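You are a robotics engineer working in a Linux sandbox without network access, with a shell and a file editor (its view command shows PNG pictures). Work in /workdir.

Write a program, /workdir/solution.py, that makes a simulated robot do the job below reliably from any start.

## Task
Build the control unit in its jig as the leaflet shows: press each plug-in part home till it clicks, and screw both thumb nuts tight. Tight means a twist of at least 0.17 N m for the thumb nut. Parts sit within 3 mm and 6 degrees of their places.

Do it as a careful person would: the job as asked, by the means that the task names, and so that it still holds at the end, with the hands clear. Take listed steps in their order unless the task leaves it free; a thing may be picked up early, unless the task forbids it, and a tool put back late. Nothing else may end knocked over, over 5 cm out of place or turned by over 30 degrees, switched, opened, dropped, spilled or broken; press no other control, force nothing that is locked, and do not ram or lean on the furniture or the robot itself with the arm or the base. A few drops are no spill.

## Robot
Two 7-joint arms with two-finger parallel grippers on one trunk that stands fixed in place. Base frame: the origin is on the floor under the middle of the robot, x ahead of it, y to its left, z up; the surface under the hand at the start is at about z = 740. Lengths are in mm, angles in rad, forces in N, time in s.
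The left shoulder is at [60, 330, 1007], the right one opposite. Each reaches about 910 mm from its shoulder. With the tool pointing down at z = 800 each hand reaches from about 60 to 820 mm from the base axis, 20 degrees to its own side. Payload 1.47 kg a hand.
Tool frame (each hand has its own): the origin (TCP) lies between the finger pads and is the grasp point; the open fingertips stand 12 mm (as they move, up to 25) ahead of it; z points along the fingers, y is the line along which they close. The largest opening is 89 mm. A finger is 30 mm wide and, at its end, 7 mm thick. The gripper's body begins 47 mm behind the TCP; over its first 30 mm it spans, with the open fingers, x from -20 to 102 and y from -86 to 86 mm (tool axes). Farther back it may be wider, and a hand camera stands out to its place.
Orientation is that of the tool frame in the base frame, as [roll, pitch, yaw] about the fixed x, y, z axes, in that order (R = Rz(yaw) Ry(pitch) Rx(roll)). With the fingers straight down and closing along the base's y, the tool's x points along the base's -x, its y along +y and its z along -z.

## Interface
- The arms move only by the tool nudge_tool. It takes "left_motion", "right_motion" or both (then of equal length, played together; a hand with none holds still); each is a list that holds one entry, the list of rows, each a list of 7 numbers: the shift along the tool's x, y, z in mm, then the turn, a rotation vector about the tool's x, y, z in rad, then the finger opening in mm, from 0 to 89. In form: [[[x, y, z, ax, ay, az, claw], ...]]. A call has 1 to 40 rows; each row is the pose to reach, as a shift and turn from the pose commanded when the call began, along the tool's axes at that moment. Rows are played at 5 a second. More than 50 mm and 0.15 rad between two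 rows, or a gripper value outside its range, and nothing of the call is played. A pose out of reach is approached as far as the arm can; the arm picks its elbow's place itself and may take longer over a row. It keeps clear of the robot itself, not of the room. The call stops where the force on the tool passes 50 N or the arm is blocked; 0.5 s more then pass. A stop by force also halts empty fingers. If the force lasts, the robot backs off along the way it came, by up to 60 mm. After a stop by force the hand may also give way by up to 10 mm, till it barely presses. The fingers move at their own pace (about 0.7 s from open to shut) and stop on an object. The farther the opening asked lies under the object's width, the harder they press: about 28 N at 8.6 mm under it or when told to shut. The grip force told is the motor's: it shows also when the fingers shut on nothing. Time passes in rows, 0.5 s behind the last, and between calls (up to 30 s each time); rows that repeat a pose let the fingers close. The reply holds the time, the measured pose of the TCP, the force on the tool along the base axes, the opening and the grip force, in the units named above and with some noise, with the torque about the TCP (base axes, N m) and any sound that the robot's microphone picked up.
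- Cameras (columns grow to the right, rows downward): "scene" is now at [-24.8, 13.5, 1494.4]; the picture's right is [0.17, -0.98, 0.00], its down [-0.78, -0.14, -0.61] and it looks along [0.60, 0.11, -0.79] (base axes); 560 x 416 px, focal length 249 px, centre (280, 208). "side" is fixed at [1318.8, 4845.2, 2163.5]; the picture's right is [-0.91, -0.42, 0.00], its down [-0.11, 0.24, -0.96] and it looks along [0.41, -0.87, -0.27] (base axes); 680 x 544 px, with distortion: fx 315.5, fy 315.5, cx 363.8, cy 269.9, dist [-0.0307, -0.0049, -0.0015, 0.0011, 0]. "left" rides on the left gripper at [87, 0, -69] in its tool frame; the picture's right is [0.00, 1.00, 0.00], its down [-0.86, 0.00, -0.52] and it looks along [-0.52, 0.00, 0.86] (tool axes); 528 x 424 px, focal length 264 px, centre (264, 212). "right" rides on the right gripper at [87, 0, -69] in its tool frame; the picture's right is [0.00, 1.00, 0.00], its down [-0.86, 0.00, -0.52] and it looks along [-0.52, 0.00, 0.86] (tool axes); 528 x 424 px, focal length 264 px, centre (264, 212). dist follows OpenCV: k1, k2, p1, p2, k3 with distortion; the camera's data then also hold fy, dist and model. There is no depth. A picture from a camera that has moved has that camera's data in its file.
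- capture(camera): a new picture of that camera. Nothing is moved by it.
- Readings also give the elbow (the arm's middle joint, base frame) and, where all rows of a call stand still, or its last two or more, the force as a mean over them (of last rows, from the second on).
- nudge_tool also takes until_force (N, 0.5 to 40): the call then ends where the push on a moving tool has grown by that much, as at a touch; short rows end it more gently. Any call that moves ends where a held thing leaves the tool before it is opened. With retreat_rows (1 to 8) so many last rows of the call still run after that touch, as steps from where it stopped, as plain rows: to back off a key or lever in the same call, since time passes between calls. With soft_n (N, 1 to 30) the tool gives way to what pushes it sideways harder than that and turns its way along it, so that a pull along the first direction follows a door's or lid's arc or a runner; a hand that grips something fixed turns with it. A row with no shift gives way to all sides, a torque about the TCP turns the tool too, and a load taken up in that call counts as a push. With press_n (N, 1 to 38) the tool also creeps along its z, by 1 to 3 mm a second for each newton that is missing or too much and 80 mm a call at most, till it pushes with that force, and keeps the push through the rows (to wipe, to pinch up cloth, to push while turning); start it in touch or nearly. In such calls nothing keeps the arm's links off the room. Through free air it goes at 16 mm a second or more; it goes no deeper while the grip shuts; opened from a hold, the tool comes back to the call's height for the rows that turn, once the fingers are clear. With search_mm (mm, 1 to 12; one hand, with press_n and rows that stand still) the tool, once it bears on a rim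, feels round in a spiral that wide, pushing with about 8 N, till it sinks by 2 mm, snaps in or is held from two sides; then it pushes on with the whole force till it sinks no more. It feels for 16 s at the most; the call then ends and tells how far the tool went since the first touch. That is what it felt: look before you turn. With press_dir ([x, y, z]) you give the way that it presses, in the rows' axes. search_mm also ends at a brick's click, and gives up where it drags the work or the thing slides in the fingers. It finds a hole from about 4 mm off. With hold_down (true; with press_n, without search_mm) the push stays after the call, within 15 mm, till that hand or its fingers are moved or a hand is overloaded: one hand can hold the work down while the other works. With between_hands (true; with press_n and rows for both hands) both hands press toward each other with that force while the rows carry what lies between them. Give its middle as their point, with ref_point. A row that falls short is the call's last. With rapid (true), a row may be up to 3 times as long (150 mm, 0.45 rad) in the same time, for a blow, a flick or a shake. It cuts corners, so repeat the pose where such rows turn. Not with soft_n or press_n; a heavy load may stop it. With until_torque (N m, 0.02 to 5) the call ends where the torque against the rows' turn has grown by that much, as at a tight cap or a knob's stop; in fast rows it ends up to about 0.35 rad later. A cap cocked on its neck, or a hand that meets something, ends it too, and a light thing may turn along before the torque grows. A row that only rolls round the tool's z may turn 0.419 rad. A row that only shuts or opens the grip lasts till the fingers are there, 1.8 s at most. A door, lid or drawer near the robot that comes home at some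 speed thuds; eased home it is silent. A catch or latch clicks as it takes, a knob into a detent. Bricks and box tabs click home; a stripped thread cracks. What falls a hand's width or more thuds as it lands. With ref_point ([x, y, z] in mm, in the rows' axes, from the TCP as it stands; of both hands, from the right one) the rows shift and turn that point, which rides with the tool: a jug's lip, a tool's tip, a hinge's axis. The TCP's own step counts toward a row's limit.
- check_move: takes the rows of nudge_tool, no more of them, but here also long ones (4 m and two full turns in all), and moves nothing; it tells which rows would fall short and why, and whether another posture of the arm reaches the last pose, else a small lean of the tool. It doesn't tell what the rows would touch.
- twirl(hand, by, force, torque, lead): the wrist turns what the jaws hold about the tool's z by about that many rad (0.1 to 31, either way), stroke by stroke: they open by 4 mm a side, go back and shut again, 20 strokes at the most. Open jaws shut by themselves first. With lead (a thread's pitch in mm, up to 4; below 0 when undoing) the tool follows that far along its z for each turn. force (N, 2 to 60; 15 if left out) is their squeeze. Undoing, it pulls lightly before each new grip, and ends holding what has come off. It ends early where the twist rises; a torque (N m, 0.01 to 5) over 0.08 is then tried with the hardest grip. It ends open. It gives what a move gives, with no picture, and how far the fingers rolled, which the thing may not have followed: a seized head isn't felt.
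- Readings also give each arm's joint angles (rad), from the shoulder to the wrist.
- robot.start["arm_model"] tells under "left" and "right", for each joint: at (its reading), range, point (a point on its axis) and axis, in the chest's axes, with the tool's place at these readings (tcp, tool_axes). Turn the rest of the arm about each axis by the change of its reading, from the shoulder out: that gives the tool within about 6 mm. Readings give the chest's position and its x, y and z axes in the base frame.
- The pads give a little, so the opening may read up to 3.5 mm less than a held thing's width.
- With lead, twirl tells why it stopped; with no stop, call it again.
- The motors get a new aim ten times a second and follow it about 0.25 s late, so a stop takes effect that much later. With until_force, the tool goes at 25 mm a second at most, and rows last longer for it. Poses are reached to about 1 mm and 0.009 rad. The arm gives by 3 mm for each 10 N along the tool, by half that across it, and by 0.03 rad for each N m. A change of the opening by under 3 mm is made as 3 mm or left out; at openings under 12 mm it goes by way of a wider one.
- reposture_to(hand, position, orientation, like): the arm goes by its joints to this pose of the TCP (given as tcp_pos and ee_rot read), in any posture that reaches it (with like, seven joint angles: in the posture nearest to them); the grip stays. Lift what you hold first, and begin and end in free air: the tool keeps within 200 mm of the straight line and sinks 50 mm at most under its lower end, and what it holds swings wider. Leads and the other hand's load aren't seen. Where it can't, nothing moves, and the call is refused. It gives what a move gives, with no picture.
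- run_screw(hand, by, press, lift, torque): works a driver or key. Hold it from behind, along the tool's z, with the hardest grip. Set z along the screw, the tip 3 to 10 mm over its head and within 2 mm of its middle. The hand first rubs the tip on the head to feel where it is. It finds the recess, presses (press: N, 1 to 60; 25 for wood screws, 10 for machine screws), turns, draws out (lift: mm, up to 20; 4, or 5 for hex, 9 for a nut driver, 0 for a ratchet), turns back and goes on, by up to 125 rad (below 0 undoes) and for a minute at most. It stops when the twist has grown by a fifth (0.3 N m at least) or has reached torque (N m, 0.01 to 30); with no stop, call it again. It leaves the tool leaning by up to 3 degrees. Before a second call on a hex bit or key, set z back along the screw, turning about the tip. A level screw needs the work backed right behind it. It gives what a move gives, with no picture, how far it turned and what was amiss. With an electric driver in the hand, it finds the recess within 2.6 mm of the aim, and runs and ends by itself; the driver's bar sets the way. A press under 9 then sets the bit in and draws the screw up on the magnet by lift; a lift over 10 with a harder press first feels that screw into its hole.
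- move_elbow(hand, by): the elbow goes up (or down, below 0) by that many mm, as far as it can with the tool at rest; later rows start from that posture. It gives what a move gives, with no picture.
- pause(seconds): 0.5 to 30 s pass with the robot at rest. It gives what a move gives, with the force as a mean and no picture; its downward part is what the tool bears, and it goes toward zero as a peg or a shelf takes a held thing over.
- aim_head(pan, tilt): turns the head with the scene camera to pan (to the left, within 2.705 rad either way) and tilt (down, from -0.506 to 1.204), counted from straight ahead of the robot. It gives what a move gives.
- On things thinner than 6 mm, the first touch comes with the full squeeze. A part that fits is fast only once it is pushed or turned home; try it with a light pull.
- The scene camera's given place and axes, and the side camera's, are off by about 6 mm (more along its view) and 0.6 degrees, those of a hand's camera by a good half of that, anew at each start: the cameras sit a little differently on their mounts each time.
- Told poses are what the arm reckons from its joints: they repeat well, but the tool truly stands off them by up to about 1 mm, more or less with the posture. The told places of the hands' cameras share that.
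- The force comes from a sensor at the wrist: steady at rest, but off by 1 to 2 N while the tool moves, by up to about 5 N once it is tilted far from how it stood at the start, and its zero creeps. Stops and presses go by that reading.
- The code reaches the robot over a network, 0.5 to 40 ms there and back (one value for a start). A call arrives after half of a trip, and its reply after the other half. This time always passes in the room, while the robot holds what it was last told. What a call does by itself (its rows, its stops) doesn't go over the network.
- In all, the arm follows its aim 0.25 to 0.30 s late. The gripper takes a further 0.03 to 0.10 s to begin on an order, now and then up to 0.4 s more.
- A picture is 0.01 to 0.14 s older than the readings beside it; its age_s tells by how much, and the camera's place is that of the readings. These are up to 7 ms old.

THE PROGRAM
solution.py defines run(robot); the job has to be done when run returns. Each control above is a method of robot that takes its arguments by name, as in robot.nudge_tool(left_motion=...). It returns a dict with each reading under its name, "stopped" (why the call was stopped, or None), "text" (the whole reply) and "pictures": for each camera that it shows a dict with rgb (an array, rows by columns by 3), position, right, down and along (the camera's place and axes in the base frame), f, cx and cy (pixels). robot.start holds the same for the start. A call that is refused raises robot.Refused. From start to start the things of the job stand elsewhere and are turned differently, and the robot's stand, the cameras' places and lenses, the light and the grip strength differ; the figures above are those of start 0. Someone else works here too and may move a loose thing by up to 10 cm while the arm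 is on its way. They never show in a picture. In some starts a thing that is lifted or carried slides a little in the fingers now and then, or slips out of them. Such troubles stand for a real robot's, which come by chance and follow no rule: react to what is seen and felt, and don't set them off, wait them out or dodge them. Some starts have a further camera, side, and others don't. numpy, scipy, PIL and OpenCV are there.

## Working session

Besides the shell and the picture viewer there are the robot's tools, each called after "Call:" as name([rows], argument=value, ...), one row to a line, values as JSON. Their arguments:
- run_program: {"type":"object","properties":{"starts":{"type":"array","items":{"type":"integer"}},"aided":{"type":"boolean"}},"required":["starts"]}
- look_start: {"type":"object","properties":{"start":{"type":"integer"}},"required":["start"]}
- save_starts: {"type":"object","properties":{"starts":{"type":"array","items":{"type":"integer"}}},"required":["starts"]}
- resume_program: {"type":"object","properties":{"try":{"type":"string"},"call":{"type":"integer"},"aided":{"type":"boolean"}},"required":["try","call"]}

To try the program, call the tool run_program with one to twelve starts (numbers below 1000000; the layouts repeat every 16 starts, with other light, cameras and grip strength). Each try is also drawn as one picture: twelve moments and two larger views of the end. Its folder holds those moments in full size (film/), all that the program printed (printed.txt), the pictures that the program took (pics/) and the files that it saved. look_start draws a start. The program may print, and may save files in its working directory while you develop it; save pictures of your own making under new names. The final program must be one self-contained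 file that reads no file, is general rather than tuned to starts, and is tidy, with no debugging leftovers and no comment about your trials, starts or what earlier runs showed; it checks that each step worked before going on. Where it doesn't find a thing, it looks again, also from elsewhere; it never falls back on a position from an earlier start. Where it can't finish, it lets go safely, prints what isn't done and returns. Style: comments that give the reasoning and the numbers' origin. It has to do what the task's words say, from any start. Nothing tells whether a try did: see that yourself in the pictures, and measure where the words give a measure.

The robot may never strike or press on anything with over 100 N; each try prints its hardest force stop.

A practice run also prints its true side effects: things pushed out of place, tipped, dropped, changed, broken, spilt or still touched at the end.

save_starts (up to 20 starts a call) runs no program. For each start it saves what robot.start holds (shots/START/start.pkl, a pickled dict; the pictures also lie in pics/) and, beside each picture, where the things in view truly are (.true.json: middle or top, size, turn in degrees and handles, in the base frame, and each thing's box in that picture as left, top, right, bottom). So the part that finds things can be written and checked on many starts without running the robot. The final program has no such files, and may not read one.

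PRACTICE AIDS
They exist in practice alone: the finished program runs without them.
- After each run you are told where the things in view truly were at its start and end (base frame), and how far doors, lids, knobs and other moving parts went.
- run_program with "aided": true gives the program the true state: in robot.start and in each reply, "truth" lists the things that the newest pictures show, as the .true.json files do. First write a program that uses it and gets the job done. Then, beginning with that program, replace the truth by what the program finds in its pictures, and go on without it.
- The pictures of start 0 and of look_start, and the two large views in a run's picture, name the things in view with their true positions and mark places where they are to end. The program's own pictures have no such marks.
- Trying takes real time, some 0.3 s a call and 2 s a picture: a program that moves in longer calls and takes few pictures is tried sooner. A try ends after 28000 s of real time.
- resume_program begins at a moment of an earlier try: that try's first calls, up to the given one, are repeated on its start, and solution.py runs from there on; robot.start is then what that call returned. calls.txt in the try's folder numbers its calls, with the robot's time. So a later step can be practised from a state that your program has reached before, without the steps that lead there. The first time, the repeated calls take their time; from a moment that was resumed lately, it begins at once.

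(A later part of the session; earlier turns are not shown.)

```bash
cd /workdir; cat dev/tail_dev.py dev/s_all.py dev/cfg.json dev/lg dev/rp dev/build.sh dev/mont.py; sed -n 1,98p dev/lib.py
```

```text
import sys, pickle, time, os, json, re, traceback
_G={}
def _reg():
    R={}
    for k in KINDS+[POWER_BOARD,UNIT_COVER]: R['k'+k.name]=k; R['s'+k.name]=k.shape
    R.update(JIG=JIG,TRAY=TRAY,LEAFLET=LEAFLET,robot=_G['robot']); R.update({f'st{i}':s for i,s in enumerate(STEPS)}); return R
def save(job,name):
    ids={id(v):k for k,v in _reg().items()}
    class P(pickle.Pickler):
        def persistent_id(s,o): return ids.get(id(o))
    job.left.readings.pop('pictures',None)
    P(open(f'ck_{_G["n"]}_{name}.pkl','wb')).dump(job)
def load(f):
    class U(pickle.Unpickler):
        def persistent_load(s,k): return _reg()[k]
        def find_class(s,m,n): return globals()[n] if n in globals() and 'numpy' not in m and 'scipy' not in m else super().find_class(m,n)
    return U(open(f,'rb')).load()
def overlay(view,bodies,centre,r,out,text):
    c=view.pixels(centre); s=out/(2*r); M=np.array([[s,0,-(c[0]-r)*s],[0,s,-(c[1]-r)*s]])
    im=cv2.warpAffine((255*(view.raw[...,::-1]/255.)**.8).astype(np.uint8),M,(out,out),flags=cv2.INTER_CUBIC)
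    for i,(sh,T) in enumerate(bodies):
        for u in view.pixels(outline(sh,T,view.behind(bodies[:i]),4/s,sh.radius>90)[0]):
            x,y=np.round(M@[*u,1]).astype(int)
            if 0<=x<out and 0<=y<out: im[y,x]=(255,0,255) if im[y,x].mean()>110 else (0,255,0)
    cv2.putText(im,text,(2,11),0,0.38,(0,255,255),1); return im
def note(*a,show=None):
    print(f'[{_G["n"]}]',*[round(float(x),2) if isinstance(x,(float,np.floating)) else np.round(x,3 if abs(x).max()<.1 else 1) if isinstance(x,np.ndarray) else x for x in a])
    if show:
        sh,T=show[1][0]; os.makedirs('v',exist_ok=True)
        for i,v in enumerate(show[0]):
            big=sh.radius>90; tag=f'{_G["n"]:04d}_{a[0].split()[0]}{i}'
            cv2.imwrite(f'v/{tag}.png',overlay(v,show[1],v.T[:3,3]+v.T[:3,2]*99 if big else at(T,sh.middle),264 if big else 75,600 if big else 300,tag))
        pickle.dump(([dict(picture=v.picture,T=v.T,gain=v.gain) for v in show[0]],[T for _,T in show[1]],[(a.tool,a.gap,a.load and a.load.name,a.grip) for a in _G['job'].arms]),open(f'v/{tag}.pkl','wb'))
class Spy:
    def __init__(s,r): s.r=r; s.start=r.start; s.Refused=r.Refused
    def __getattr__(s,name):
        def f(**k):
            _G['n']+=1
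            try: rep=getattr(s.r,name)(**k)
            except s.Refused as e: _G['calls'].write(f'{_G["n"]} {name} REFUSED {e}\n'); raise
            h=k.get('hand') or k.get('camera') or ('left' if 'left_motion' in k else 'right')
            known=('text','pictures','truth','time_s','chest position','chest axes','head pan, tilt')
            other={q:v for q,v in rep.items() if q not in known and not q.startswith(('left','right','taken')) and v is not None}
            o={q:v for q,v in k.items() if q not in('hand','camera','left_motion','right_motion','position','orientation','like')}
            _G['calls'].write(f'{_G["n"]} t={rep.get("time_s")} {name} {h} {len(k.get(h+"_motion",[[]])[0])} {o} p={rep.get(h+"_tcp_pos")} F={rep.get(h+"_contact_force")} M={rep.get(h+"_torque")} gap={rep.get(h+"_finger_gap")} {other}\n')
            _G['texts'].write(f'--- {_G["n"]}\n'+'\n'.join(l for l in rep['text'].split('\n') if not l.startswith(('left','right','chest','head','time_s')))+'\n')
            if name=='capture' and rep.get('truth'): _G['truth'].write(f'{_G["n"]} '+json.dumps(rep['truth'])+'\n')
            return rep
        return f
def run(robot):
    cfg=json.load(open('/workdir/dev/cfg.json')); out=sys.stdout; sys.stdout=open('log.txt','w',buffering=1); t0=time.time()
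    np.set_printoptions(suppress=True,precision=3,linewidth=170)
    _G.update(n=0,robot=Spy(robot),calls=open('replies.txt','w',buffering=1),texts=open('texts.txt','w',buffering=1),truth=open('truth.txt','w',buffering=1))
    sys.modules.setdefault(Job.__module__,type(sys)('m')).__dict__.update({k:v for k,v in globals().items() if isinstance(v,type) and v.__module__==Job.__module__})
    try:
        if robot.start.get('time_s',1)>0:
            job=_G['job']=load(cfg['ck']); job.left.readings.update(robot.start); _G['n']=int(cfg['ck'].split('ck_')[1].split('_')[0])
        else:
            job=_G['job']=Job(_G['robot'])
        exec(open('/workdir/dev/'+cfg['script']).read(),globals(),dict(job=job,cfg=cfg))
    except Exception: traceback.print_exc(file=sys.stdout); out.write(traceback.format_exc()[-300:])
    print('real',time.time()-t0); out.write(f'done {_G["job"].done}\n')
if not job.bench.large:
    job.survey(); save(job,'survey')
def fit(job,step,old=Job.fit):
    save(job,f'held{job.done}'); old(job,step)
Job.fit=fit
while job.done<cfg['until']:
    job.do(STEPS[job.done]); job.done+=1; save(job,f'done{job.done}')
{"script":"s_all.py","until":20}
#!/bin/bash
# usage: dev/lg RUN from to  : log lines between calls
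awk -v a=${2:-0} -v b=${3:-99999} '/^\[[0-9]+\]/{n=substr($1,2)+0} n>=a&&n<=b' /workdir/runs/$1/log.txt | grep -v '^ \|Traceback\| grip ' | sed 's/  */ /g; s/\[ /[/g; s/ \]/]/g; s/-0\. /0 /g; s/ 0\. / 0 /g' | cut -c1-${W:-130}
#!/bin/bash
awk -v a=$2 -v b=$3 '$1>=a&&$1<=b' /workdir/runs/$1/replies.txt | grep -v capture | sed "s/nudge_tool //; s/ M=\[[^]]*\]//; s/, 'press_dir': \[[^]]*\]//; s/'stopped': .stopped in //; s/ (\(left\|right\) hand)//; s/the force on the tool changed.*asked;.*got./TOUCH/; s/{} //; s/ {}//; s/'until_force'/uf/; s/, /,/g" | cut -c1-${W:-150}
#!/bin/bash
# usage: dev/build.sh [tail]
cd /workdir; cat src/*.py ${1:+dev/tail_$1.py} > solution.py; python -c "import solution"
import sys,cv2,numpy as np
def mont(files,out,cols=2,scale=1.5,rot=False):
    ims=[]
    for f in files:
        im=cv2.imread(f) if isinstance(f,str) else f
        if rot: im=im[::-1,::-1]
        im=cv2.resize(im,None,fx=scale,fy=scale,interpolation=cv2.INTER_CUBIC if scale>1 else cv2.INTER_AREA)
        if isinstance(f,str) and 'v/' not in f: cv2.putText(im,f.split('/')[-1][:-4],(3,14),0,0.5,(0,255,255),1)
        ims.append(im)
    H=max(i.shape[0] for i in ims);W=max(i.shape[1] for i in ims)
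    ims=[cv2.copyMakeBorder(i,0,H-i.shape[0],0,W-i.shape[1],0) for i in ims]
    while len(ims)%cols: ims.append(np.zeros_like(ims[0]))
    cv2.imwrite(out,np.vstack([np.hstack(ims[i:i+cols]) for i in range(0,len(ims),cols)]))
if __name__=='__main__':
    mont(sys.argv[5:],sys.argv[1],int(sys.argv[2]),float(sys.argv[3]),sys.argv[4]=='1')
import glob,os,pickle,sys,time,json
for _f in sorted(glob.glob('/workdir/src/*.py')):
    exec(compile(open(_f).read(),_f,'exec'))
sys.path.insert(0,'/workdir/dev')
from mont import mont
np.set_printoptions(suppress=True,precision=2,linewidth=170)
def told_cam(p): return pose(p['position'],Rotation.from_matrix(np.array([p['right'],p['down'],p['along']]).T).as_matrix())
def told_tool(r,h): return pose(r[h+'_tcp_pos'],Rotation.from_euler('xyz',r[h+'_ee_rot']).as_matrix())
def overlay(view,bodies,centre=None,r=40,out=260,creases=False,gamma=.8,text=None):
    if centre is None: c=view.size/2; rx,ry=view.size/2; s=out/(2*rx)
    else: c=view.pixels(np.asarray(centre,float)); rx=ry=r; s=out/(2*r)
    M=np.array([[s,0,-(c[0]-rx)*s],[0,s,-(c[1]-ry)*s]])
    im=cv2.warpAffine((255*(view.raw[...,::-1]/255.)**gamma).astype(np.uint8),M,(int(2*rx*s),int(2*ry*s)),flags=cv2.INTER_CUBIC)
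    for sh,T in bodies:
        P,_,_=outline(sh,T,view,4/s,creases)
        for u in view.pixels(P):
            x,y=np.round(M@[*u,1]).astype(int)
            if 0<=x<im.shape[1]-1 and 0<=y<im.shape[0]: im[y,x:x+1]=(255,0,255) if im[y,x].mean()>110 else (0,255,0)
    if text: cv2.putText(im,text,(2,11),0,0.38,(0,255,255),1)
    return im
def refine_shape(make,p0,groups,creases=False,its=6,reach=(3,2,2,1.5,1.5,1.5),sig=1.0,verbose=True):
    """make(p)->Shape or func(view); groups: list of [T,views,slack]; joint Gauss-Newton on sizes and poses."""
    names=list(p0); p=np.array([p0[k] for k in names],float); pi=p.copy()
    for it in range(its):
        cache={}
        def shapes(v):
            key=getattr(v,'key',None)
            if key not in cache:
                mk=lambda q:(make(dict(zip(names,q))) if key is None else make(dict(zip(names,q)),key))
                base=mk(p); S=Shape(base); dv=[(np.vstack([c for _,c in mk(p+.01*np.eye(len(p))[i])])-S.points)/.01 for i in range(len(p))]
                cache[key]=S,np.array(dv)
            return cache[key]
        H=np.eye(len(p))/sig**2; g=-(p-pi)/sig**2; sup=[]
        for G in groups:
            T,views,slack=G[:3]
            F=Fit(shapes(views[0])[0],T,views,slack,(reach[it],reach[it]),2.0,creases); G[0]=T=F.T; sup.append(F.support)
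            A=[];B=[];O=[];W=[]
            for v in views:
                S,dv=shapes(v); P,N,own=outline(S,T,v,2.0,creases)
                if len(P)<3: continue
                J,o,w=edge_rows(S,T,v,at(T,S.middle),reach[it],2.0,creases)
                L=at(inv(T),P); a,b=S.edges[:,0],S.edges[:,1]; ab=b-a
                t=np.clip(((L@ab.T)-(a*ab).sum(1))/(ab**2).sum(1),0,1)
                d2=(L**2).sum(1)[:,None]-2*L@a.T+(a**2).sum(1)-2*t*((L@ab.T)-(a*ab).sum(1))+t*t*(ab**2).sum(1)
                d2+=((own[:,None]>=0)&(own[:,None]!=S.owners))*9
                e=d2.argmin(1); t=t[np.arange(len(e)),e][:,None]
                so=np.repeat(np.arange(len(S.corners)),[len(c) for c in S.corners])
                ue,back=np.unique(e,return_inverse=True)
                idx=lambda q:(norm(q[ue][:,None]-S.points)+(so!=S.owners[ue][:,None])).argmin(1)[back]
                D=dv[:,idx(a)]*(1-t)+dv[:,idx(b)]*t
                A.append(np.einsum('knj,nj->nk',D,J[:,:3]@T[:3,:3]));B.append(J);O.append(o);W.append(w/(1+(o/(.4*reach[it]))**2)**2)
            if not A: continue
            A,B,O,W=map(np.concatenate,(A,B,O,W))
            Hb=np.linalg.inv(B.T@(B*W[:,None])+np.diag(1/np.square(slack))); AB=A.T@(B*W[:,None])
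            H+=A.T@(A*W[:,None])-AB@Hb@AB.T; g+=A.T@(W*O)-AB@Hb@(B.T@(W*O))
        p+=np.linalg.solve(H,g)*1.3
    sd=np.sqrt(np.diag(np.linalg.inv(H)))
    if verbose: print(' '.join(f'{k}={v:.2f}'+('?' if s>.25 else '') for k,v,s in zip(names,p,sd)),'| support',np.round(sup,2))
    return dict(zip(names,p))
def load_old(run,ba=False):
    """Views of an early data set, with finger-calibrated cameras."""
    D=pickle.load(open(f'/workdir/runs/{run}/data.pkl','rb')); V=[]; gaps={}
    pics=[e for e in D['pics'] if e['cam']!='scene']
    for h in ('left','right'):
        for e,g in zip([e for e in pics if e['cam']==h and e['tag']=='finger'],(88.9,60.1,29.9,12.1)): e['g']=g
    for e in pics: e.setdefault('g',e['read'].get(e['cam']+'_finger_gap',60.1))
    for k,h in enumerate(('left','right')):
        E=[e for e in pics if e['cam']==h]; M=CAMERA
        if ba: d=pickle.load(open(f'/workdir/runs/{run}/ba.pkl','rb'))[0]; M=CAMERA@pose(d[k,:3],turn(d[k,3:6]))
        C=E[:6] if 'small' not in E[0]['tag'] else E[-6:]
        F=Fit([fingers(e['g']) for e in C],np.eye(4),[View(e['pic'],M,[(knuckles(e['g']),np.eye(4))]) for e in C],[9,9,9]+([1e-5]*3 if ba else [.005,1e-5,.005]),(14,10,6,4,2,1.5))
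        M=inv(F.T)@M
        for e in E:
            tool=told_cam(e['pic'])@inv(CAMERA); v=View(e['pic'],tool@M,[(fingers(e['g']),tool),(knuckles(e['g']),tool)]); v.tag=e['tag']; v.hand=h; v.tool=tool; v.e=e; V.append(v)
    return D,V
def ortho_dev(v,F,z,ext,s=3):
    xs=np.arange(ext[0],ext[1],1/s); ys=np.arange(ext[3],ext[2],-1/s); G=np.stack(np.meshgrid(xs,ys),-1)
    u=v.pixels(at(F,np.dstack([G,np.full(G.shape[:2],z)]))).astype(np.float32)
    im=cv2.remap(np.ascontiguousarray(v.raw[...,::-1]),u,None,cv2.INTER_CUBIC); im=(255*(im/255.)**.75).astype(np.uint8)
    for x in range(int(np.ceil(ext[0]/20))*20,int(ext[1]),20):
        cv2.putText(im,str(x),(int((x-ext[0])*s)-10,10),0,.33,(0,255,255),1)
        for y in range(int(np.ceil(ext[2]/20))*20,int(ext[3]),20):
            cv2.drawMarker(im,(int((x-ext[0])*s),int((ext[3]-y)*s)),(255,0,255),0,5)
            cv2.putText(im,str(y),(0,int((ext[3]-y)*s)+4),0,.33,(0,255,255),1)
    return im
def load_survey(s):
    D=pickle.load(open(glob.glob(f'/workdir/runs/00[789]_start{s}/data.pkl')[0],'rb')); D['bench']=Bench()
    A=D['arms']={h:Arm(None,h,dict(D['start'],left_finger_gap=80.,right_finger_gap=80.),D['bench']) for h in ('left','right')}
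    mk=lambda e,a:View(e['picture'],e['tool']@a.mount,[(fingers(e['gap']),e['tool']),(knuckles(e['gap']),e['tool'])],e['gain'])
    V={h:A[h].calibrate([mk(e,A[h]) for e in D['views'][h]]) for h in A}
    V['leaf']=[mk(e,A['left']) for e in D['views']['leaf']]
    return D,V
def load_note(run,tag):
    f=sorted(glob.glob(f'/workdir/runs/{run}/v/{tag}*.pkl'))[-1]; V,Ts,arms=pickle.load(open(f,'rb')); out=[]
    for e in V:
        a=min(arms,key=lambda a:norm(at(a[0],CAMERA[:3,3])-e['T'][:3,3]))
        out.append(View(e['picture'],e['T'],[(fingers(a[1]),a[0]),(knuckles(a[1]),a[0])] if e is V[-1] else [],e['gain']))
    return out,Ts,arms
```

```bash
cd /workdir; for s in 34 39 46; do echo == $s; dev/lg 013_start$s 150 330 | head -50; done
```

```text
== 34
[152] take logic module left cost 0 rating 0.72 moved [-2.1 0 -0.] [0 0 -0.008]
[165] held logic module [5.7 4.5 5.4 3.8 3.2 3.5] [0.2 0 -0.2] [0. -0.01 -0.]
[165] refit 0.32 [-0.2 0 0.3] [0 0 -0.002]
[165] base
[168] lowered [0 -0.2 4.1]
[169] press 38 {} [-13.1 8. 37.5] snap None
[170] pressed [1.8 -0.1 -1.9]
[173] refit 0.34 [1.1 -1.8 -0.] [0. 0 0.002]
[173] after 0.63 [-0.1 2. 0.]
[187] take capacitor right cost 4.19 rating 0.85 moved [0. -0.3 -0.5] [0. 0 0.005]
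[199] take capacitor left cost 0 rating 0.42 moved [-1.1 1. -0.9] [0. 0 0.]
[211] held capacitor [6.1 4.3 6.1 1.7 0.8 0.6] [0.4 0 -0.3] [0 -0.013 -0.]
[211] refit 0.26 [-0.4 1.2 -0.1] [0 0 -0.003]
[211] base
[213] lowered [0.3 0.3 6.3]
[214] press 12 {'search_mm': 4} [1.5 -0.9 12.4] None None
[215] searched [0.6 -1. 2.9]
capacitor: it doesn't go down into its place
[220] held capacitor [6.1 3.2 5.9 1.4 1.1 0.3] [0 0 -0.6] [0. -0.006 0.]
[220] refit 0.28 [-1.3 0.6 0.2] [0 0 0.]
[220] base
[222] lowered [0.3 0 6.]
[223] press 12 {'search_mm': 4} [-4.1 -8.4 11.8] None None
[224] searched [-0.9 3.3 2.5]
capacitor: it doesn't go down into its place
[229] held capacitor [3.5 3.2 3.4 2.2 2.9 1.2] [-0.4 0 0.5] [0 0.029 0.]
[229] refit 0.19 [0.5 1. -0.2] [0 0 -0.004]
[229] base
[231] lowered [0.3 0 6.2]
[232] press 12 {'search_mm': 4} [-3.6 1.4 9.4] None None
[233] searched [-0.5 4.8 3.]
capacitor: it doesn't go down into its place
[234] set down capacitor [376. 328. 772.]
[251] take capacitor left cost 1.75 rating 0.69 moved [-0.5 -0.3 -1.2] [0 0 -0.]
[258] held capacitor [6.3 5.2 6.2 1.6 0.5 0.3] [0. 0 -0.6] [0 -0.009 -0.]
[258] refit 0.29 [1.6 0 0.] [0 0 0.004]
[258] base
[260] lowered [0.3 0.3 6.2]
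[261] press 12 {'search_mm': 4} [11.2 -8.2 6.3] None None
[262] searched [-4.1 2.2 2.5]
capacitor: it doesn't go down into its place
[267] held capacitor [3.6 3.1 3.1 2.7 1.3 1.5] [-0.1 0 -0.1] [0. 0.005 0.]
[267] refit 0.27 [-0.8 -0.7 -0.] [0 0 0.002]
[267] base
[269] lowered [0.3 -0.4 6.9]
[270] press 12 {'search_mm': 4} [-4.9 1.2 11.7] None None
[271] searched [-1. 5.1 2.7]
capacitor: it doesn't go down into its place
[276] held capacitor [3.8 3.3 4.9 1.9 3.1 1.4] [-1.4 0 -1.6] [0 0.088 -0.]
[276] refit 0.29 [0.8 0.5 -0.1] [0 0 -0.004]
== 39
[156] take logic module right cost 4.09 rating 0.79 moved [0.5 0.1 -0.1] [0 0 0.]
[168] take logic module left cost 0 rating 0.67 moved [-0.3 -1. -2.5] [0. 0 0.002]
[180] held logic module [6.6 4.4 5.6 4.2 4.1 4.2] [0 0 -0.6] [0 -0.003 -0.]
[180] refit 0.37 [0.3 0.4 -0.2] [0 0 -0.002]
[180] base
[183] lowered [0.6 -0.4 4.6]
[184] press 38 {} [-15.6 8.1 38.3] snap None
[185] pressed [0.9 -0.4 -0.7]
[188] refit 0.39 [0.4 -0.2 -0.2] [0 0 -0.006]
[188] after 0.65 [-0.2 -0.1 0.]
[202] take capacitor right cost 4.23 rating 0.81 moved [-0.4 -0.6 1.] [0. 0 0.007]
[214] take capacitor left cost 0 rating 0.45 moved [0.1 0.2 -3.8] [0 0 -0.]
[227] held capacitor [6.9 5.8 6.7 3.3 0.8 1.2] [-0.1 0 0.1] [0 0.003 -0.]
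[227] refit 0.34 [-0.2 0.1 0.6] [0 0 0.004]
[227] base
[230] lowered [0.5 -0.2 4.9]
[231] press 12 {'search_mm': 4} [5.4 -5.9 6.6] None None
[232] searched [-2.2 0.4 3.8]
capacitor: it doesn't go down into its place
[237] held capacitor [6.6 4.4 6.2 1.6 1.6 1.4] [-1.5 0 -0.4] [0. 0.096 -0.]
[237] refit 0.35 [-1.4 1. -0.2] [0 0 0.006]
[237] base
[239] lowered [0.5 -0.3 6.4]
[240] press 12 {'search_mm': 4} [7.2 -2.6 5.7] None None
[241] searched [0.1 -3.1 3.7]
capacitor: it doesn't go down into its place
[246] held capacitor [5.1 3.2 5.7 2.3 1.6 0.8] [1.1 0 -1.4] [0. -0.068 -0.]
[246] refit 0.35 [0.1 -1.5 0.1] [0 0 -0.]
[246] base
[248] lowered [-0.3 -0.3 5.9]
[249] press 12 {'search_mm': 4} [3.4 -6.6 8.9] None None
[250] searched [-0.2 0.6 4.2]
capacitor: it doesn't go down into its place
[251] set down capacitor [424. 328. 772.]
[263] take capacitor left cost 1.75 rating 0.8 moved [0.6 -0.8 -2.1] [0 0 0.]
[270] held capacitor [6.9 6.6 6.6 2. 1.1 0.8] [-0.2 0 0.1] [0 0.003 -0.]
[270] refit 0.32 [-0.4 1.4 0.] [0 0 -0.]
[270] base
[273] lowered [0.9 -1. 5.5]
[274] press 12 {'search_mm': 4} [-5. -5.7 11.] None None
[275] searched [-0.9 2.5 3.2]
capacitor: it doesn't go down into its place
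[280] held capacitor [4.1 3.6 4.4 3.1 3.2 1.8] [-1.1 0 -1.1] [0. 0.076 0.]
[280] refit 0.35 [0.5 -0.1 -0.] [0 0 -0.003]
[280] base
[282] lowered [0. 0.2 7.3]
[283] press 12 {'search_mm': 4} [7.6 -2.9 3.7] None None
[284] searched [0.2 -2.8 3.1]
capacitor: it doesn't go down into its place
[289] held capacitor [4.9 2.9 5.3 2. 1.6 0.7] [1.2 0 -1.6] [0. -0.078 0.]
== 46
[161] take logic module left cost 0 rating 0.92 moved [-0.6 0.3 -1.3] [0 0 -0.004]
[173] held logic module [5.7 5.5 4.1 3. 3.2 2.9] [0.036 -0.004 -0.002] [0 -0.001 -0.]
[173] refit 0.37 [0.3 -0.1 0.2] [0 0 0.001]
[173] base
[175] lowered [0.2 -0.3 5.2]
[176] press 38 {} [-15.8 2.6 38.6] snap None
[177] pressed [1.1 -0.2 -0.6]
[180] refit 0.36 [0.6 -1.3 0.] [0. 0 0.001]
[180] after 0.65 [0.1 1.1 0.]
[190] take capacitor left cost 1.11 rating 0.9 moved [-0.2 0.5 -0.5] [0 0 0.017]
[193] set down capacitor [442.7 -23.2 754.8]
[213] take capacitor right cost 4.18 rating 0.78 moved [0. -0.8 -0.4] [0. 0 -0.003]
[225] take capacitor left cost 0 rating 0.48 moved [-1. 1.4 -0.6] [0. 0 -0.]
[239] held capacitor [7.7 7.6 7.7 3.5 0.9 1.3] [0.3 0 0.1] [0 -0.004 -0.]
[239] refit 0.32 [-0.2 1.5 0.1] [0 0 -0.001]
[239] base
[242] lowered [0.6 -0.3 4.2]
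[243] press 12 {'search_mm': 4} [6.6 -3.3 6.9] None None
[244] searched [-1.3 -0.8 1.5]
[247] refit 0.3 [-1.4 0.3 0.] [0 0 -0.001]
[247] after 0.51 [0.1 -0.1 0.]
[260] take capacitor left cost 0.95 rating 0.83 moved [-0.9 1. -1.5] [0 0 -0.]
[263] set down capacitor [443. -63.1 754.8]
[281] take capacitor right cost 4.08 rating 0.77 moved [-0.4 0.5 -0.1] [0. 0 -0.001]
[293] take capacitor left cost 0 rating 0.46 moved [-1. 0.9 -0.1] [0 0 0.]
[306] held capacitor [6.3 6.1 2. 2.9 0.8 0.8] [0 0 0.4] [0 0.003 0.]
[306] refit 0.33 [0.1 0.1 -0.2] [0 0 0.001]
[306] base
[309] lowered [0.1 -0.2 3.8]
[310] press 12 {'search_mm': 4} [-0.2 -0.1 1.3] snap stopped in row 8 (left hand): it sank and bears again, or is held from two si
[310] searched [2.6 3.1 0.1]
[313] refit 0.37 [1.7 1.6 0.1] [0 0 -0.001]
[313] after 0.53 [0.9 2.5 0.]
[325] take black relay right cost 3.77 rating 0.8 moved [-0.1 0.2 -0.3] [0. 0 0.001]
```

```bash
cd /workdir; dev/rp 013_start34 215 240; echo; dev/rp 013_start46 300 316; ls runs/013_start36/v | head -40
```

```text
215 t=333.7 left 2 p=[511.9,253.7,808.0] F=[4.4,-1.5,4.8] gap=18.0
216 t=336.7 left 12 {uf: 20} p=[507.7,254.7,864.3] F=[1.4,-0.4,0.3] gap=18.0
217 t=338.0 left 3 p=[467.0,280.4,858.7] F=[1.6,-0.5,0.4] gap=18.0
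219 t=339.8 left 6 p=[511.1,255.5,824.3] F=[1.5,-0.4,0.5] gap=18.0
221 t=341.1 left 2 p=[509.6,255.7,815.4] F=[1.6,-0.3,0.4] gap=18.0
222 t=343.7 left 9 {uf: 5} p=[510.3,255.7,810.3] F=[1.6,-0.4,0.2] gap=18.0 {row 9: TOUCH}
223 t=360.9 left 8 {'press_n': 12,'search_mm': 4} p=[509.1,259.1,806.8] F=[-4.1,-8.4,11.8] gap=17.6 {'the left tool went since the first touch': [-1.6
224 t=361.9 left 2 p=[509.1,259.0,806.8] F=[0.9,-7.6,3.2] gap=17.6
225 t=364.9 left 12 {uf: 20} p=[507.8,264.6,864.7] F=[1.4,-0.4,0.2] gap=18.0
226 t=366.6 left 5 p=[485.4,300.7,857.8] F=[1.6,-0.3,0.4] gap=18.0
228 t=368.5 left 6 p=[510.2,255.6,823.6] F=[1.4,-0.4,0.5] gap=18.0
230 t=369.6 left 1 p=[511.9,256.3,816.7] F=[1.5,-0.4,0.5] gap=18.0
231 t=372.1 left 9 {uf: 5} p=[511.7,256.0,810.9] F=[1.5,-0.4,0.5] gap=18.0 {row 9: TOUCH}
232 t=389.3 left 8 {'press_n': 12,'search_mm': 4} p=[510.9,260.8,807.7] F=[-3.6,1.4,9.4] gap=17.6 {'the left tool went since the first touch': [-1.1,5
233 t=390.4 left 2 p=[510.9,260.8,807.7] F=[-1.2,0.2,4.9] gap=17.6
234 t=393.4 left 12 {uf: 20} p=[512.0,260.5,867.0] F=[1.5,0.0,0.4] gap=17.6
235 t=395.9 left 9 p=[376.9,327.9,799.6] F=[1.6,-0.3,0.4] gap=17.6
236 t=396.7 left 1 p=[376.4,327.6,800.6] F=[1.6,-0.2,0.4] gap=17.6
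237 t=399.2 left 10 {uf: 3} p=[376.4,327.6,782.1] F=[1.7,-0.2,0.5] gap=17.6 {row 10: TOUCH}
238 t=400.2 left 1 p=[376.4,327.6,782.1] F=[1.6,0.0,0.5] gap=31.2
239 t=401.4 left 3 p=[376.1,327.9,817.2] F=[1.6,-0.1,0.6] gap=31.2
240 t=403.1 left 4 p=[375.9,327.8,909.5] F=[1.6,-0.3,0.4] gap=31.2

300 t=450.4 right 2 p=[299.1,-480.6,1000.9] F=[0.6,-0.7,0.9] gap=31.1
301 t=451.3 left 2 p=[499.0,8.4,910.5] F=[0.9,0.6,1.0] gap=17.6
302 t=453.9 reposture_to left 0 p=[456.3,327.9,910.5] F=[0.4,-0.2,0.4] gap=17.6
303 t=455.1 left 3 p=[455.7,327.2,860.9] F=[0.1,-0.4,0.6] gap=17.6
305 t=456.8 left 6 p=[510.7,327.6,825.2] F=[0.0,-0.3,0.3] gap=17.6
307 t=457.9 left 1 p=[512.0,327.2,817.8] F=[0.2,-0.5,0.2] gap=17.6
308 t=460.0 left 8 {uf: 5} p=[510.9,326.8,811.3] F=[-1.5,-0.3,4.6] gap=17.6
309 t=461.9 left 5 {uf: 8} p=[511.1,326.9,809.2] F=[0.0,0.2,0.9] gap=17.6 {row 5: TOUCH}
310 t=474.7 left 8 {'press_n': 12,'search_mm': 4} p=[513.6,330.2,805.5] F=[-0.2,-0.1,1.3] gap=17.6 {row 8: it sank and bears again,or is held from two
311 t=475.7 left 1 p=[514.3,330.8,805.2] F=[-0.1,-0.2,0.4] gap=24.5
312 t=476.9 left 3 p=[514.2,330.4,830.9] F=[0.3,0.1,0.5] gap=24.5
314 t=478.2 left 3 p=[513.3,330.3,908.8] F=[0.2,0.1,0.5] gap=24.5
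315 t=480.1 reposture_to left 0 p=[299.5,480.4,999.2] F=[-0.1,0.1,0.6] gap=24.5
316 t=481.0 left 2 p=[300.2,480.3,999.3] F=[-0.1,0.2,0.6] gap=24.5
0071_take0.png
0071_take1.pkl
0071_take1.png
0092_take0.png
0092_take1.pkl
0092_take1.png
0101_take0.png
0101_take1.pkl
0101_take1.png
0110_take0.png
0110_take1.pkl
0110_take1.png
0119_take0.png
0119_take1.pkl
0119_take1.png
0128_take0.png
0128_take1.pkl
0128_take1.png
0137_take0.png
0137_take1.pkl
0137_take1.png
0146_take0.png
0146_take1.pkl
0146_take1.png
0155_take0.png
0155_take1.pkl
0155_take1.png
```

```bash
cd /workdir; python dev/mont.py v/m.png 4 1 0 runs/013_start36/v/0071_take?.png runs/013_start36/v/0092_take?.png; dev/lg 013_start36 0 120; dev/lg 013_start34 270 500 | head -40; grep -n "stopped\|REFUSED" runs/013_start34/replies.txt | grep -v "force on the tool changed" | cut -c1-260 | head
```

```text
[71] take copper block right cost 1.54 rating 0.9 moved [-1. 0.2 0.1] [0 0 0.011]
[74] set down copper block [424. 120. 748.]
[92] take copper block left cost 2.39 rating 0.07 moved [-1. -0.2 -0.3] [0. 0 0.012]
copper block: the copper block is no longer where it was
[101] take copper block left cost 2.39 rating 0.09 moved [-1.2 -0.2 0.3] [0. 0 0.005]
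copper block: the copper block is no longer where it was
[110] take copper block left cost 2.39 rating 0.06 moved [-1. -0.4 -0.3] [0 0 0.012]
copper block: the copper block is no longer where it was
[119] take copper block left cost 2.39 rating -0.1 moved [-0.9 0 3.1] [0 0 0.012]
copper block: the copper block is no longer where it was
[270] press 12 {'search_mm': 4} [-4.9 1.2 11.7] None None
[271] searched [-1. 5.1 2.7]
capacitor: it doesn't go down into its place
[276] held capacitor [3.8 3.3 4.9 1.9 3.1 1.4] [-1.4 0 -1.6] [0 0.088 -0.]
[276] refit 0.29 [0.8 0.5 -0.1] [0 0 -0.004]
[276] base
[278] lowered [0.5 -0.2 7.3]
[279] press 12 {'search_mm': 4} [2.4 -0.9 1.4] None stopped in row 8 (left hand): it sank and bears again, or is held from two sid
[279] searched [-5.5 1.5 3.2]
capacitor: it doesn't go down into its place
[280] set down capacitor [376. 328. 772.]
[297] take capacitor left cost 1.14 rating 0.66 moved [0.1 -0.2 -1.3] [0. 0 -0.011]
[300] set down capacitor [449.3 -110.5 754.8]
[318] take capacitor right cost 4.08 rating 0.76 moved [-0.3 0.6 -0.2] [0. 0 0.002]
capacitor: the fingers met something on their way to the capacitor
[328] take capacitor right cost 4.08 rating 0.66 moved [0.3 0.5 -1.1] [0 0 -0.001]
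capacitor: the fingers met something on their way to the capacitor
<run_path>.Trouble: the capacitor couldn't be fitted
real 807.0993182659149
279:279 t=506.0 nudge_tool left 8 {'press_n': 12, 'press_dir': [0.07891785247166005, 0.00457831357153117, 0.9968706092598489], 'search_mm': 4} p=[508.0, 255.8, 805.3] F=[2.4, -0.9, 1.4] M=[0.06, 0.25, 0.01] gap=17.2 {'stopped': 'stopped in row 8 (left hand): i
```

View /workdir/v/m.png

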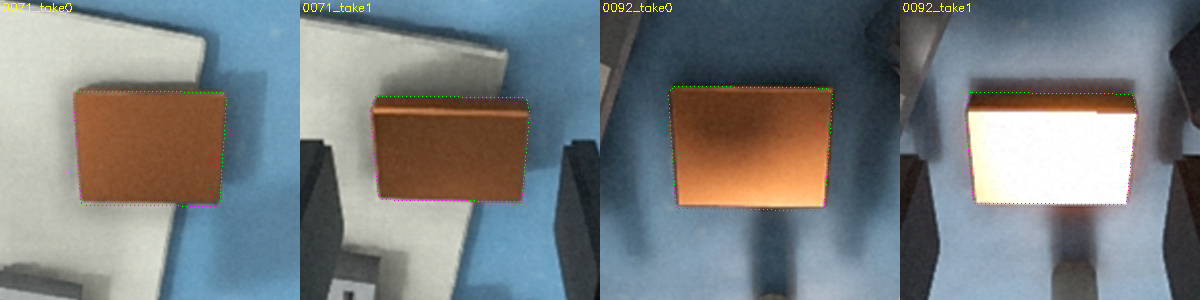

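```bash
cd /workdir; ls runs; for s in 34 46; do echo == $s; dev/lg 012_start$s 0 9999 | grep -A7 "held capacitor" | grep -v base | head -40; done; ls runs/012_start46/*.pkl runs/013_start*/ck*
```

```text
002_start0
003_start0
004_start16
004_start17
004_start18
005_start0
006_start0
007_start32
008_start33
008_start34
008_start35
008_start36
008_start37
008_start38
008_start39
008_start40
008_start41
008_start42
008_start43
008_start44
009_start45
009_start46
009_start47
010_start32
010_start34
011_start32
012_start34
012_start46
013_start34
013_start36
013_start39
013_start46
== 34
[251] held capacitor 0.43 [0. 0 -0.3] [0 -0.007 -0.]
probe capacitor x -2.0:2.0 -2.1:2.1 -0.8:2.1 -0.4:1.0 0.8:2.2 1.4:1.8 2.0:1.4 2.9:0.6
probe capacitor y -2.6:1.0 -1.9:1.1 -0.4:1.7 0.0:2.1 0.2:2.2 0.5:2.1 1.1:2.2 1.5:2.2
[288] held capacitor 0.37 [0.1 0 -0.4] [0. -0.015 0.]
[291] lowered [0.1 0.2 4.7]
[292] pressed [0.9 2.6 2.2]
[295] after 0.24 [0.5 3.8 0.]
[305] take capacitor left cost 0.94 rating 0.83 moved [0.1 -0.6 -0.4] [0 0 0.006]
[308] set down capacitor [449.5 -110.6 754.8]
[328] take capacitor right cost 6.46 rating 0.56 moved [-1.2 -0.4 -1.3] [0 0 -0.007]
--
[353] held capacitor 0.22 [0 0 0.1] [0. 0.002 0.]
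[356] lowered [0.5 0 -0.8]
[357] pressed [-1.1 -1.6 -1.9]
[360] after 0.22 [-0.2 -1.1 -0.]
[373] take black relay right cost 4.23 rating 0.96 moved [-0.3 0.7 -0.9] [0. 0 -0.002]
[385] take black relay left cost 0 rating 0.83 moved [-1.8 -1.1 0.5] [0. 0 -0.003]
[398] held black relay 0.28 [0.5 0 2.] [0. -0.006 -0.]
== 46
[324] held capacitor 0.18 [-0.079 0 0.045] [0. 0.008 -0.]
probe capacitor x -3.1:0.8 -1.6:1.6 -1.2:4.2 -0.7:3.7 -0.1:3.5 0.7:1.9 2.3:0.7 2.9:0.7
probe capacitor y -2.5:0.8 -2.1:0.7 -0.7:3.2 -0.4:3.9 0.3:4.0 0.8:3.7 2.4:1.1 2.8:0.8
[361] held capacitor 0.18 [-0.1 0 -0.2] [0 0.003 -0.]
[364] lowered [-0.3 0.4 -0.1]
[365] pressed [1.4 -0.1 -1.2]
[368] after 0.24 [1.2 -0.3 -0.]
[383] take capacitor left cost 0.95 rating 0.85 moved [-0.7 0.9 -0.8] [0 0 -0.003]
[386] set down capacitor [442.5 -23.4 754.8]
[406] take capacitor right cost 4.31 rating 0.49 moved [-1.3 0.8 -1.3] [0 0 -0.001]
--
[433] held capacitor 0.26 [-0.2 0 -0.4] [0 0.008 -0.]
[436] lowered [0.2 -0.2 -0.1]
[437] pressed [-2.4 -0.1 -8.9]
[440] after 0.24 [-2.1 0.3 0.]
[450] take black relay left cost 0.95 rating 0.8 moved [0.1 -0.1 -0.1] [0. 0.001 0.003]
[453] set down black relay [442.2 -42.6 759.8]
[471] take black relay right cost 3.99 rating 0.85 moved [0.5 0 -1.3] [0. 0 0.001]
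runs/012_start46/ck_103_done1.pkl
runs/012_start46/ck_117_held1.pkl
runs/012_start46/ck_130_done2.pkl
runs/012_start46/ck_214_held2.pkl
runs/012_start46/ck_266_done3.pkl
runs/012_start46/ck_315_held3.pkl
runs/012_start46/ck_368_done4.pkl
runs/012_start46/ck_424_held4.pkl
runs/012_start46/ck_440_done5.pkl
runs/012_start46/ck_487_held5.pkl
runs/012_start46/ck_539_done6.pkl
runs/012_start46/ck_570_held6.pkl
runs/012_start46/ck_571_held6.pkl
runs/012_start46/ck_61_survey.pkl
runs/012_start46/ck_92_held0.pkl
runs/012_start46/probe2.pkl
runs/012_start46/probe3.pkl
runs/012_start46/probe5.pkl
runs/013_start34/ck_102_held1.pkl
runs/013_start34/ck_114_done2.pkl
runs/013_start34/ck_157_held2.pkl
runs/013_start34/ck_173_done3.pkl
runs/013_start34/ck_203_held3.pkl
runs/013_start34/ck_216_held3.pkl
runs/013_start34/ck_225_held3.pkl
runs/013_start34/ck_254_held3.pkl
runs/013_start34/ck_263_held3.pkl
runs/013_start34/ck_272_held3.pkl
runs/013_start34/ck_61_survey.pkl
runs/013_start34/ck_78_held0.pkl
runs/013_start34/ck_89_done1.pkl
runs/013_start36/ck_61_survey.pkl
runs/013_start39/ck_109_held0.pkl
runs/013_start39/ck_118_done1.pkl
runs/013_start39/ck_132_held1.pkl
runs/013_start39/ck_144_done2.pkl
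runs/013_start39/ck_172_held2.pkl
runs/013_start39/ck_188_done3.pkl
runs/013_start39/ck_218_held3.pkl
runs/013_start39/ck_233_held3.pkl
runs/013_start39/ck_242_held3.pkl
runs/013_start39/ck_266_held3.pkl
runs/013_start39/ck_276_held3.pkl
runs/013_start39/ck_285_held3.pkl
runs/013_start39/ck_309_held3.pkl
runs/013_start39/ck_318_held3.pkl
runs/013_start39/ck_61_survey.pkl
runs/013_start46/ck_101_held1.pkl
runs/013_start46/ck_113_done2.pkl
runs/013_start46/ck_165_held2.pkl
runs/013_start46/ck_180_done3.pkl
runs/013_start46/ck_230_held3.pkl
runs/013_start46/ck_247_done4.pkl
runs/013_start46/ck_297_held4.pkl
runs/013_start46/ck_313_done5.pkl
runs/013_start46/ck_341_held5.pkl
runs/013_start46/ck_357_done6.pkl
runs/013_start46/ck_387_held6.pkl
runs/013_start46/ck_403_done7.pkl
runs/013_start46/ck_61_survey.pkl
runs/013_start46/ck_76_held0.pkl
runs/013_start46/ck_87_done1.pkl
```

```bash
cd /workdir; W=200 dev/rp 012_start46 322 368 | cut -c1-130; W=200 dev/rp 012_start34 288 294;  W=200 dev/rp 012_start34 354 358; W=200 dev/rp 012_start46 434 438
```

```text
323 t=483.5 left 6 p=[512.1,356.1,822.8] F=[-0.1,-0.4,0.4] gap=17.3
325 t=484.9 left 3 p=[508.5,356.9,815.8] F=[0.2,-0.1,0.6] gap=17.3
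326 t=486.6 left 7 {uf: 3} p=[508.7,357.3,812.1] F=[0.0,-0.2,0.9] gap=17.3 {row 6: TOUCH}
327 t=487.8 left 3 p=[509.3,353.3,816.0] F=[-0.3,-0.2,0.5] gap=17.3
328 t=489.5 left 7 {uf: 3} p=[509.1,353.4,812.1] F=[0.2,-0.2,0.9] gap=17.3 {row 6: TOUCH}
329 t=490.7 left 3 p=[508.9,357.3,815.9] F=[0.2,-0.2,0.2] gap=17.3
330 t=492.4 left 7 {uf: 3} p=[509.1,357.2,812.2] F=[0.2,0.0,0.8] gap=17.3 {row 6: TOUCH}
331 t=493.5 left 3 p=[510.2,354.1,815.8] F=[0.0,-0.3,0.6] gap=17.3
332 t=495.6 left 7 {uf: 3} p=[510.1,354.5,811.3] F=[0.2,0.0,0.7] gap=17.3 {row 7: TOUCH}
333 t=496.8 left 3 p=[509.3,356.6,816.5] F=[0.2,-0.2,0.3] gap=17.3
334 t=498.7 left 7 {uf: 3} p=[510.1,356.1,809.7] F=[1.1,-0.4,0.7] gap=17.3
335 t=499.9 left 3 p=[510.4,354.3,816.3] F=[0.2,-0.1,0.2] gap=17.3
336 t=501.8 left 7 {uf: 3} p=[510.1,355.0,808.7] F=[0.2,0.1,0.8] gap=17.3
337 t=503.0 left 3 p=[510.3,356.1,816.2] F=[0.1,-0.5,0.4] gap=17.3
338 t=505.0 left 7 {uf: 3} p=[510.2,355.7,809.0] F=[0.2,-0.4,0.3] gap=17.3
339 t=506.1 left 3 p=[510.7,355.5,816.1] F=[-0.2,-0.3,0.4] gap=17.3
340 t=508.1 left 7 {uf: 3} p=[510.5,355.3,809.2] F=[0.0,-0.7,0.6] gap=17.3
341 t=509.2 left 3 p=[511.1,355.6,816.4] F=[-0.1,-0.6,0.4] gap=17.3
342 t=511.2 left 7 {uf: 3} p=[511.0,355.7,808.9] F=[0.4,-0.1,0.2] gap=17.3
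343 t=512.4 left 3 p=[511.0,355.7,815.8] F=[-0.1,-0.2,0.4] gap=17.3
344 t=514.3 left 7 {uf: 3} p=[510.8,355.8,809.4] F=[-0.1,-0.5,0.5] gap=17.3
345 t=515.5 left 3 p=[512.2,355.3,816.0] F=[0.0,-0.5,0.7] gap=17.3
346 t=517.4 left 7 {uf: 3} p=[511.2,355.1,809.2] F=[0.1,-0.1,0.6] gap=17.3
347 t=518.6 left 3 p=[511.6,356.8,816.4] F=[0.2,-0.2,0.5] gap=17.3
348 t=520.7 left 7 {uf: 3} p=[511.0,356.6,811.0] F=[0.2,-0.4,0.5] gap=17.3 {row 7: TOUCH}
349 t=521.8 left 3 p=[512.4,354.8,816.4] F=[0.3,-0.1,0.3] gap=17.3
350 t=523.7 left 7 {uf: 3} p=[512.8,354.6,811.8] F=[0.1,0.0,0.5] gap=17.3 {row 7: TOUCH}
351 t=524.9 left 3 p=[511.6,358.1,816.0] F=[-0.1,-0.3,0.4] gap=17.3
352 t=526.8 left 7 {uf: 3} p=[511.6,358.1,812.1] F=[-0.1,0.1,0.4] gap=17.3 {row 7: TOUCH}
353 t=527.9 left 3 p=[512.9,354.4,815.5] F=[0.1,-0.2,0.6] gap=17.3
354 t=529.8 left 7 {uf: 3} p=[513.2,354.5,812.1] F=[-0.1,-0.5,0.8] gap=17.3 {row 7: TOUCH}
355 t=531.0 left 3 p=[512.6,358.2,815.8] F=[0.0,-0.5,0.2] gap=17.3
356 t=532.7 left 7 {uf: 3} p=[512.8,358.1,812.1] F=[0.2,-0.8,0.9] gap=17.3 {row 6: TOUCH}
357 t=533.7 left 2 p=[512.5,357.9,832.0] F=[0.0,-0.3,0.6] gap=17.3
358 t=534.9 left 3 p=[485.9,313.7,858.5] F=[0.1,-0.3,0.1] gap=17.3
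360 t=536.6 left 6 p=[511.7,356.8,822.9] F=[-0.1,-0.1,0.8] gap=17.3
362 t=537.7 left 2 p=[510.5,356.4,815.8] F=[-0.1,-0.6,0.6] gap=17.3
363 t=539.9 left 8 {uf: 5} p=[511.2,356.4,808.7] F=[0.3,-0.7,0.6] gap=17.3
364 t=541.5 left 5 {uf: 5} p=[511.2,356.4,804.4] F=[0.1,-0.2,1.2] gap=17.3
365 t=558.6 left 5 {'press_n': 36,'search_mm': 3} p=[512.9,355.9,803.3] F=[-4.7,-0.3,12.4] gap=17.3 {'the left tool went since the
366 t=560.4 left 1 p=[512.7,355.9,803.3] F=[0.1,-0.1,0.2] gap=26.5
367 t=561.6 left 3 p=[512.6,355.8,829.9] F=[0.3,-0.1,0.4] gap=26.5
289 t=435.6 left 2 p=[509.7,254.0,815.1] F=[1.4,-0.2,0.4] gap=18.0
290 t=437.6 left 7 {uf: 5} p=[510.1,254.4,810.3] F=[1.5,0.1,3.6] gap=18.0
291 t=438.6 left 5 {uf: 5} p=[510.5,254.4,809.2] F=[1.7,-0.4,0.0] gap=18.0 {row 2: TOUCH}
292 t=455.8 left 5 {'press_n': 36,'search_mm': 3} p=[511.3,256.8,806.7] F=[0.8,-3.8,9.9] gap=18.0 {'the left tool went since the first touch': [0.8,2.4,-2.5]}
293 t=457.3 left 1 p=[511.3,256.8,806.7] F=[1.6,-0.3,0.7] gap=25.6
294 t=458.5 left 3 p=[508.7,260.8,831.2] F=[1.5,-0.4,0.6] gap=25.6
354 t=544.0 left 2 p=[510.9,228.6,816.7] F=[1.7,-0.4,0.4] gap=17.6
355 t=546.2 left 8 {uf: 5} p=[511.1,228.8,809.7] F=[1.9,-0.3,0.6] gap=17.6
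356 t=547.8 left 5 {uf: 5} p=[511.4,228.7,804.7] F=[1.4,-0.5,1.9] gap=17.6
357 t=565.0 left 5 {'press_n': 36,'search_mm': 3} p=[509.8,227.1,803.6] F=[6.6,-0.2,7.3] gap=17.6 {'the left tool went since the first touch': [-1.7,-1.6,-1.1]}
358 t=566.4 left 1 p=[509.7,227.1,803.5] F=[1.7,-0.6,0.6] gap=26.4
434 t=654.7 left 2 p=[512.5,328.0,814.2] F=[0.1,-0.3,0.5] gap=17.6
435 t=657.0 left 8 {uf: 5} p=[512.8,328.3,807.5] F=[0.2,-0.6,0.3] gap=17.6
436 t=658.6 left 5 {uf: 5} p=[513.0,328.3,803.5] F=[0.0,-0.4,1.8] gap=17.6
437 t=671.7 left 5 {'press_n': 36,'search_mm': 3} p=[510.4,328.4,794.7] F=[-0.1,-0.6,2.8] gap=17.6 {row 5: it sank and bears again,or is held from two sides; the commanded pose is now the measured one
438 t=672.7 left 1 p=[511.2,328.9,794.3] F=[0.0,0.0,0.7] gap=26.5
```

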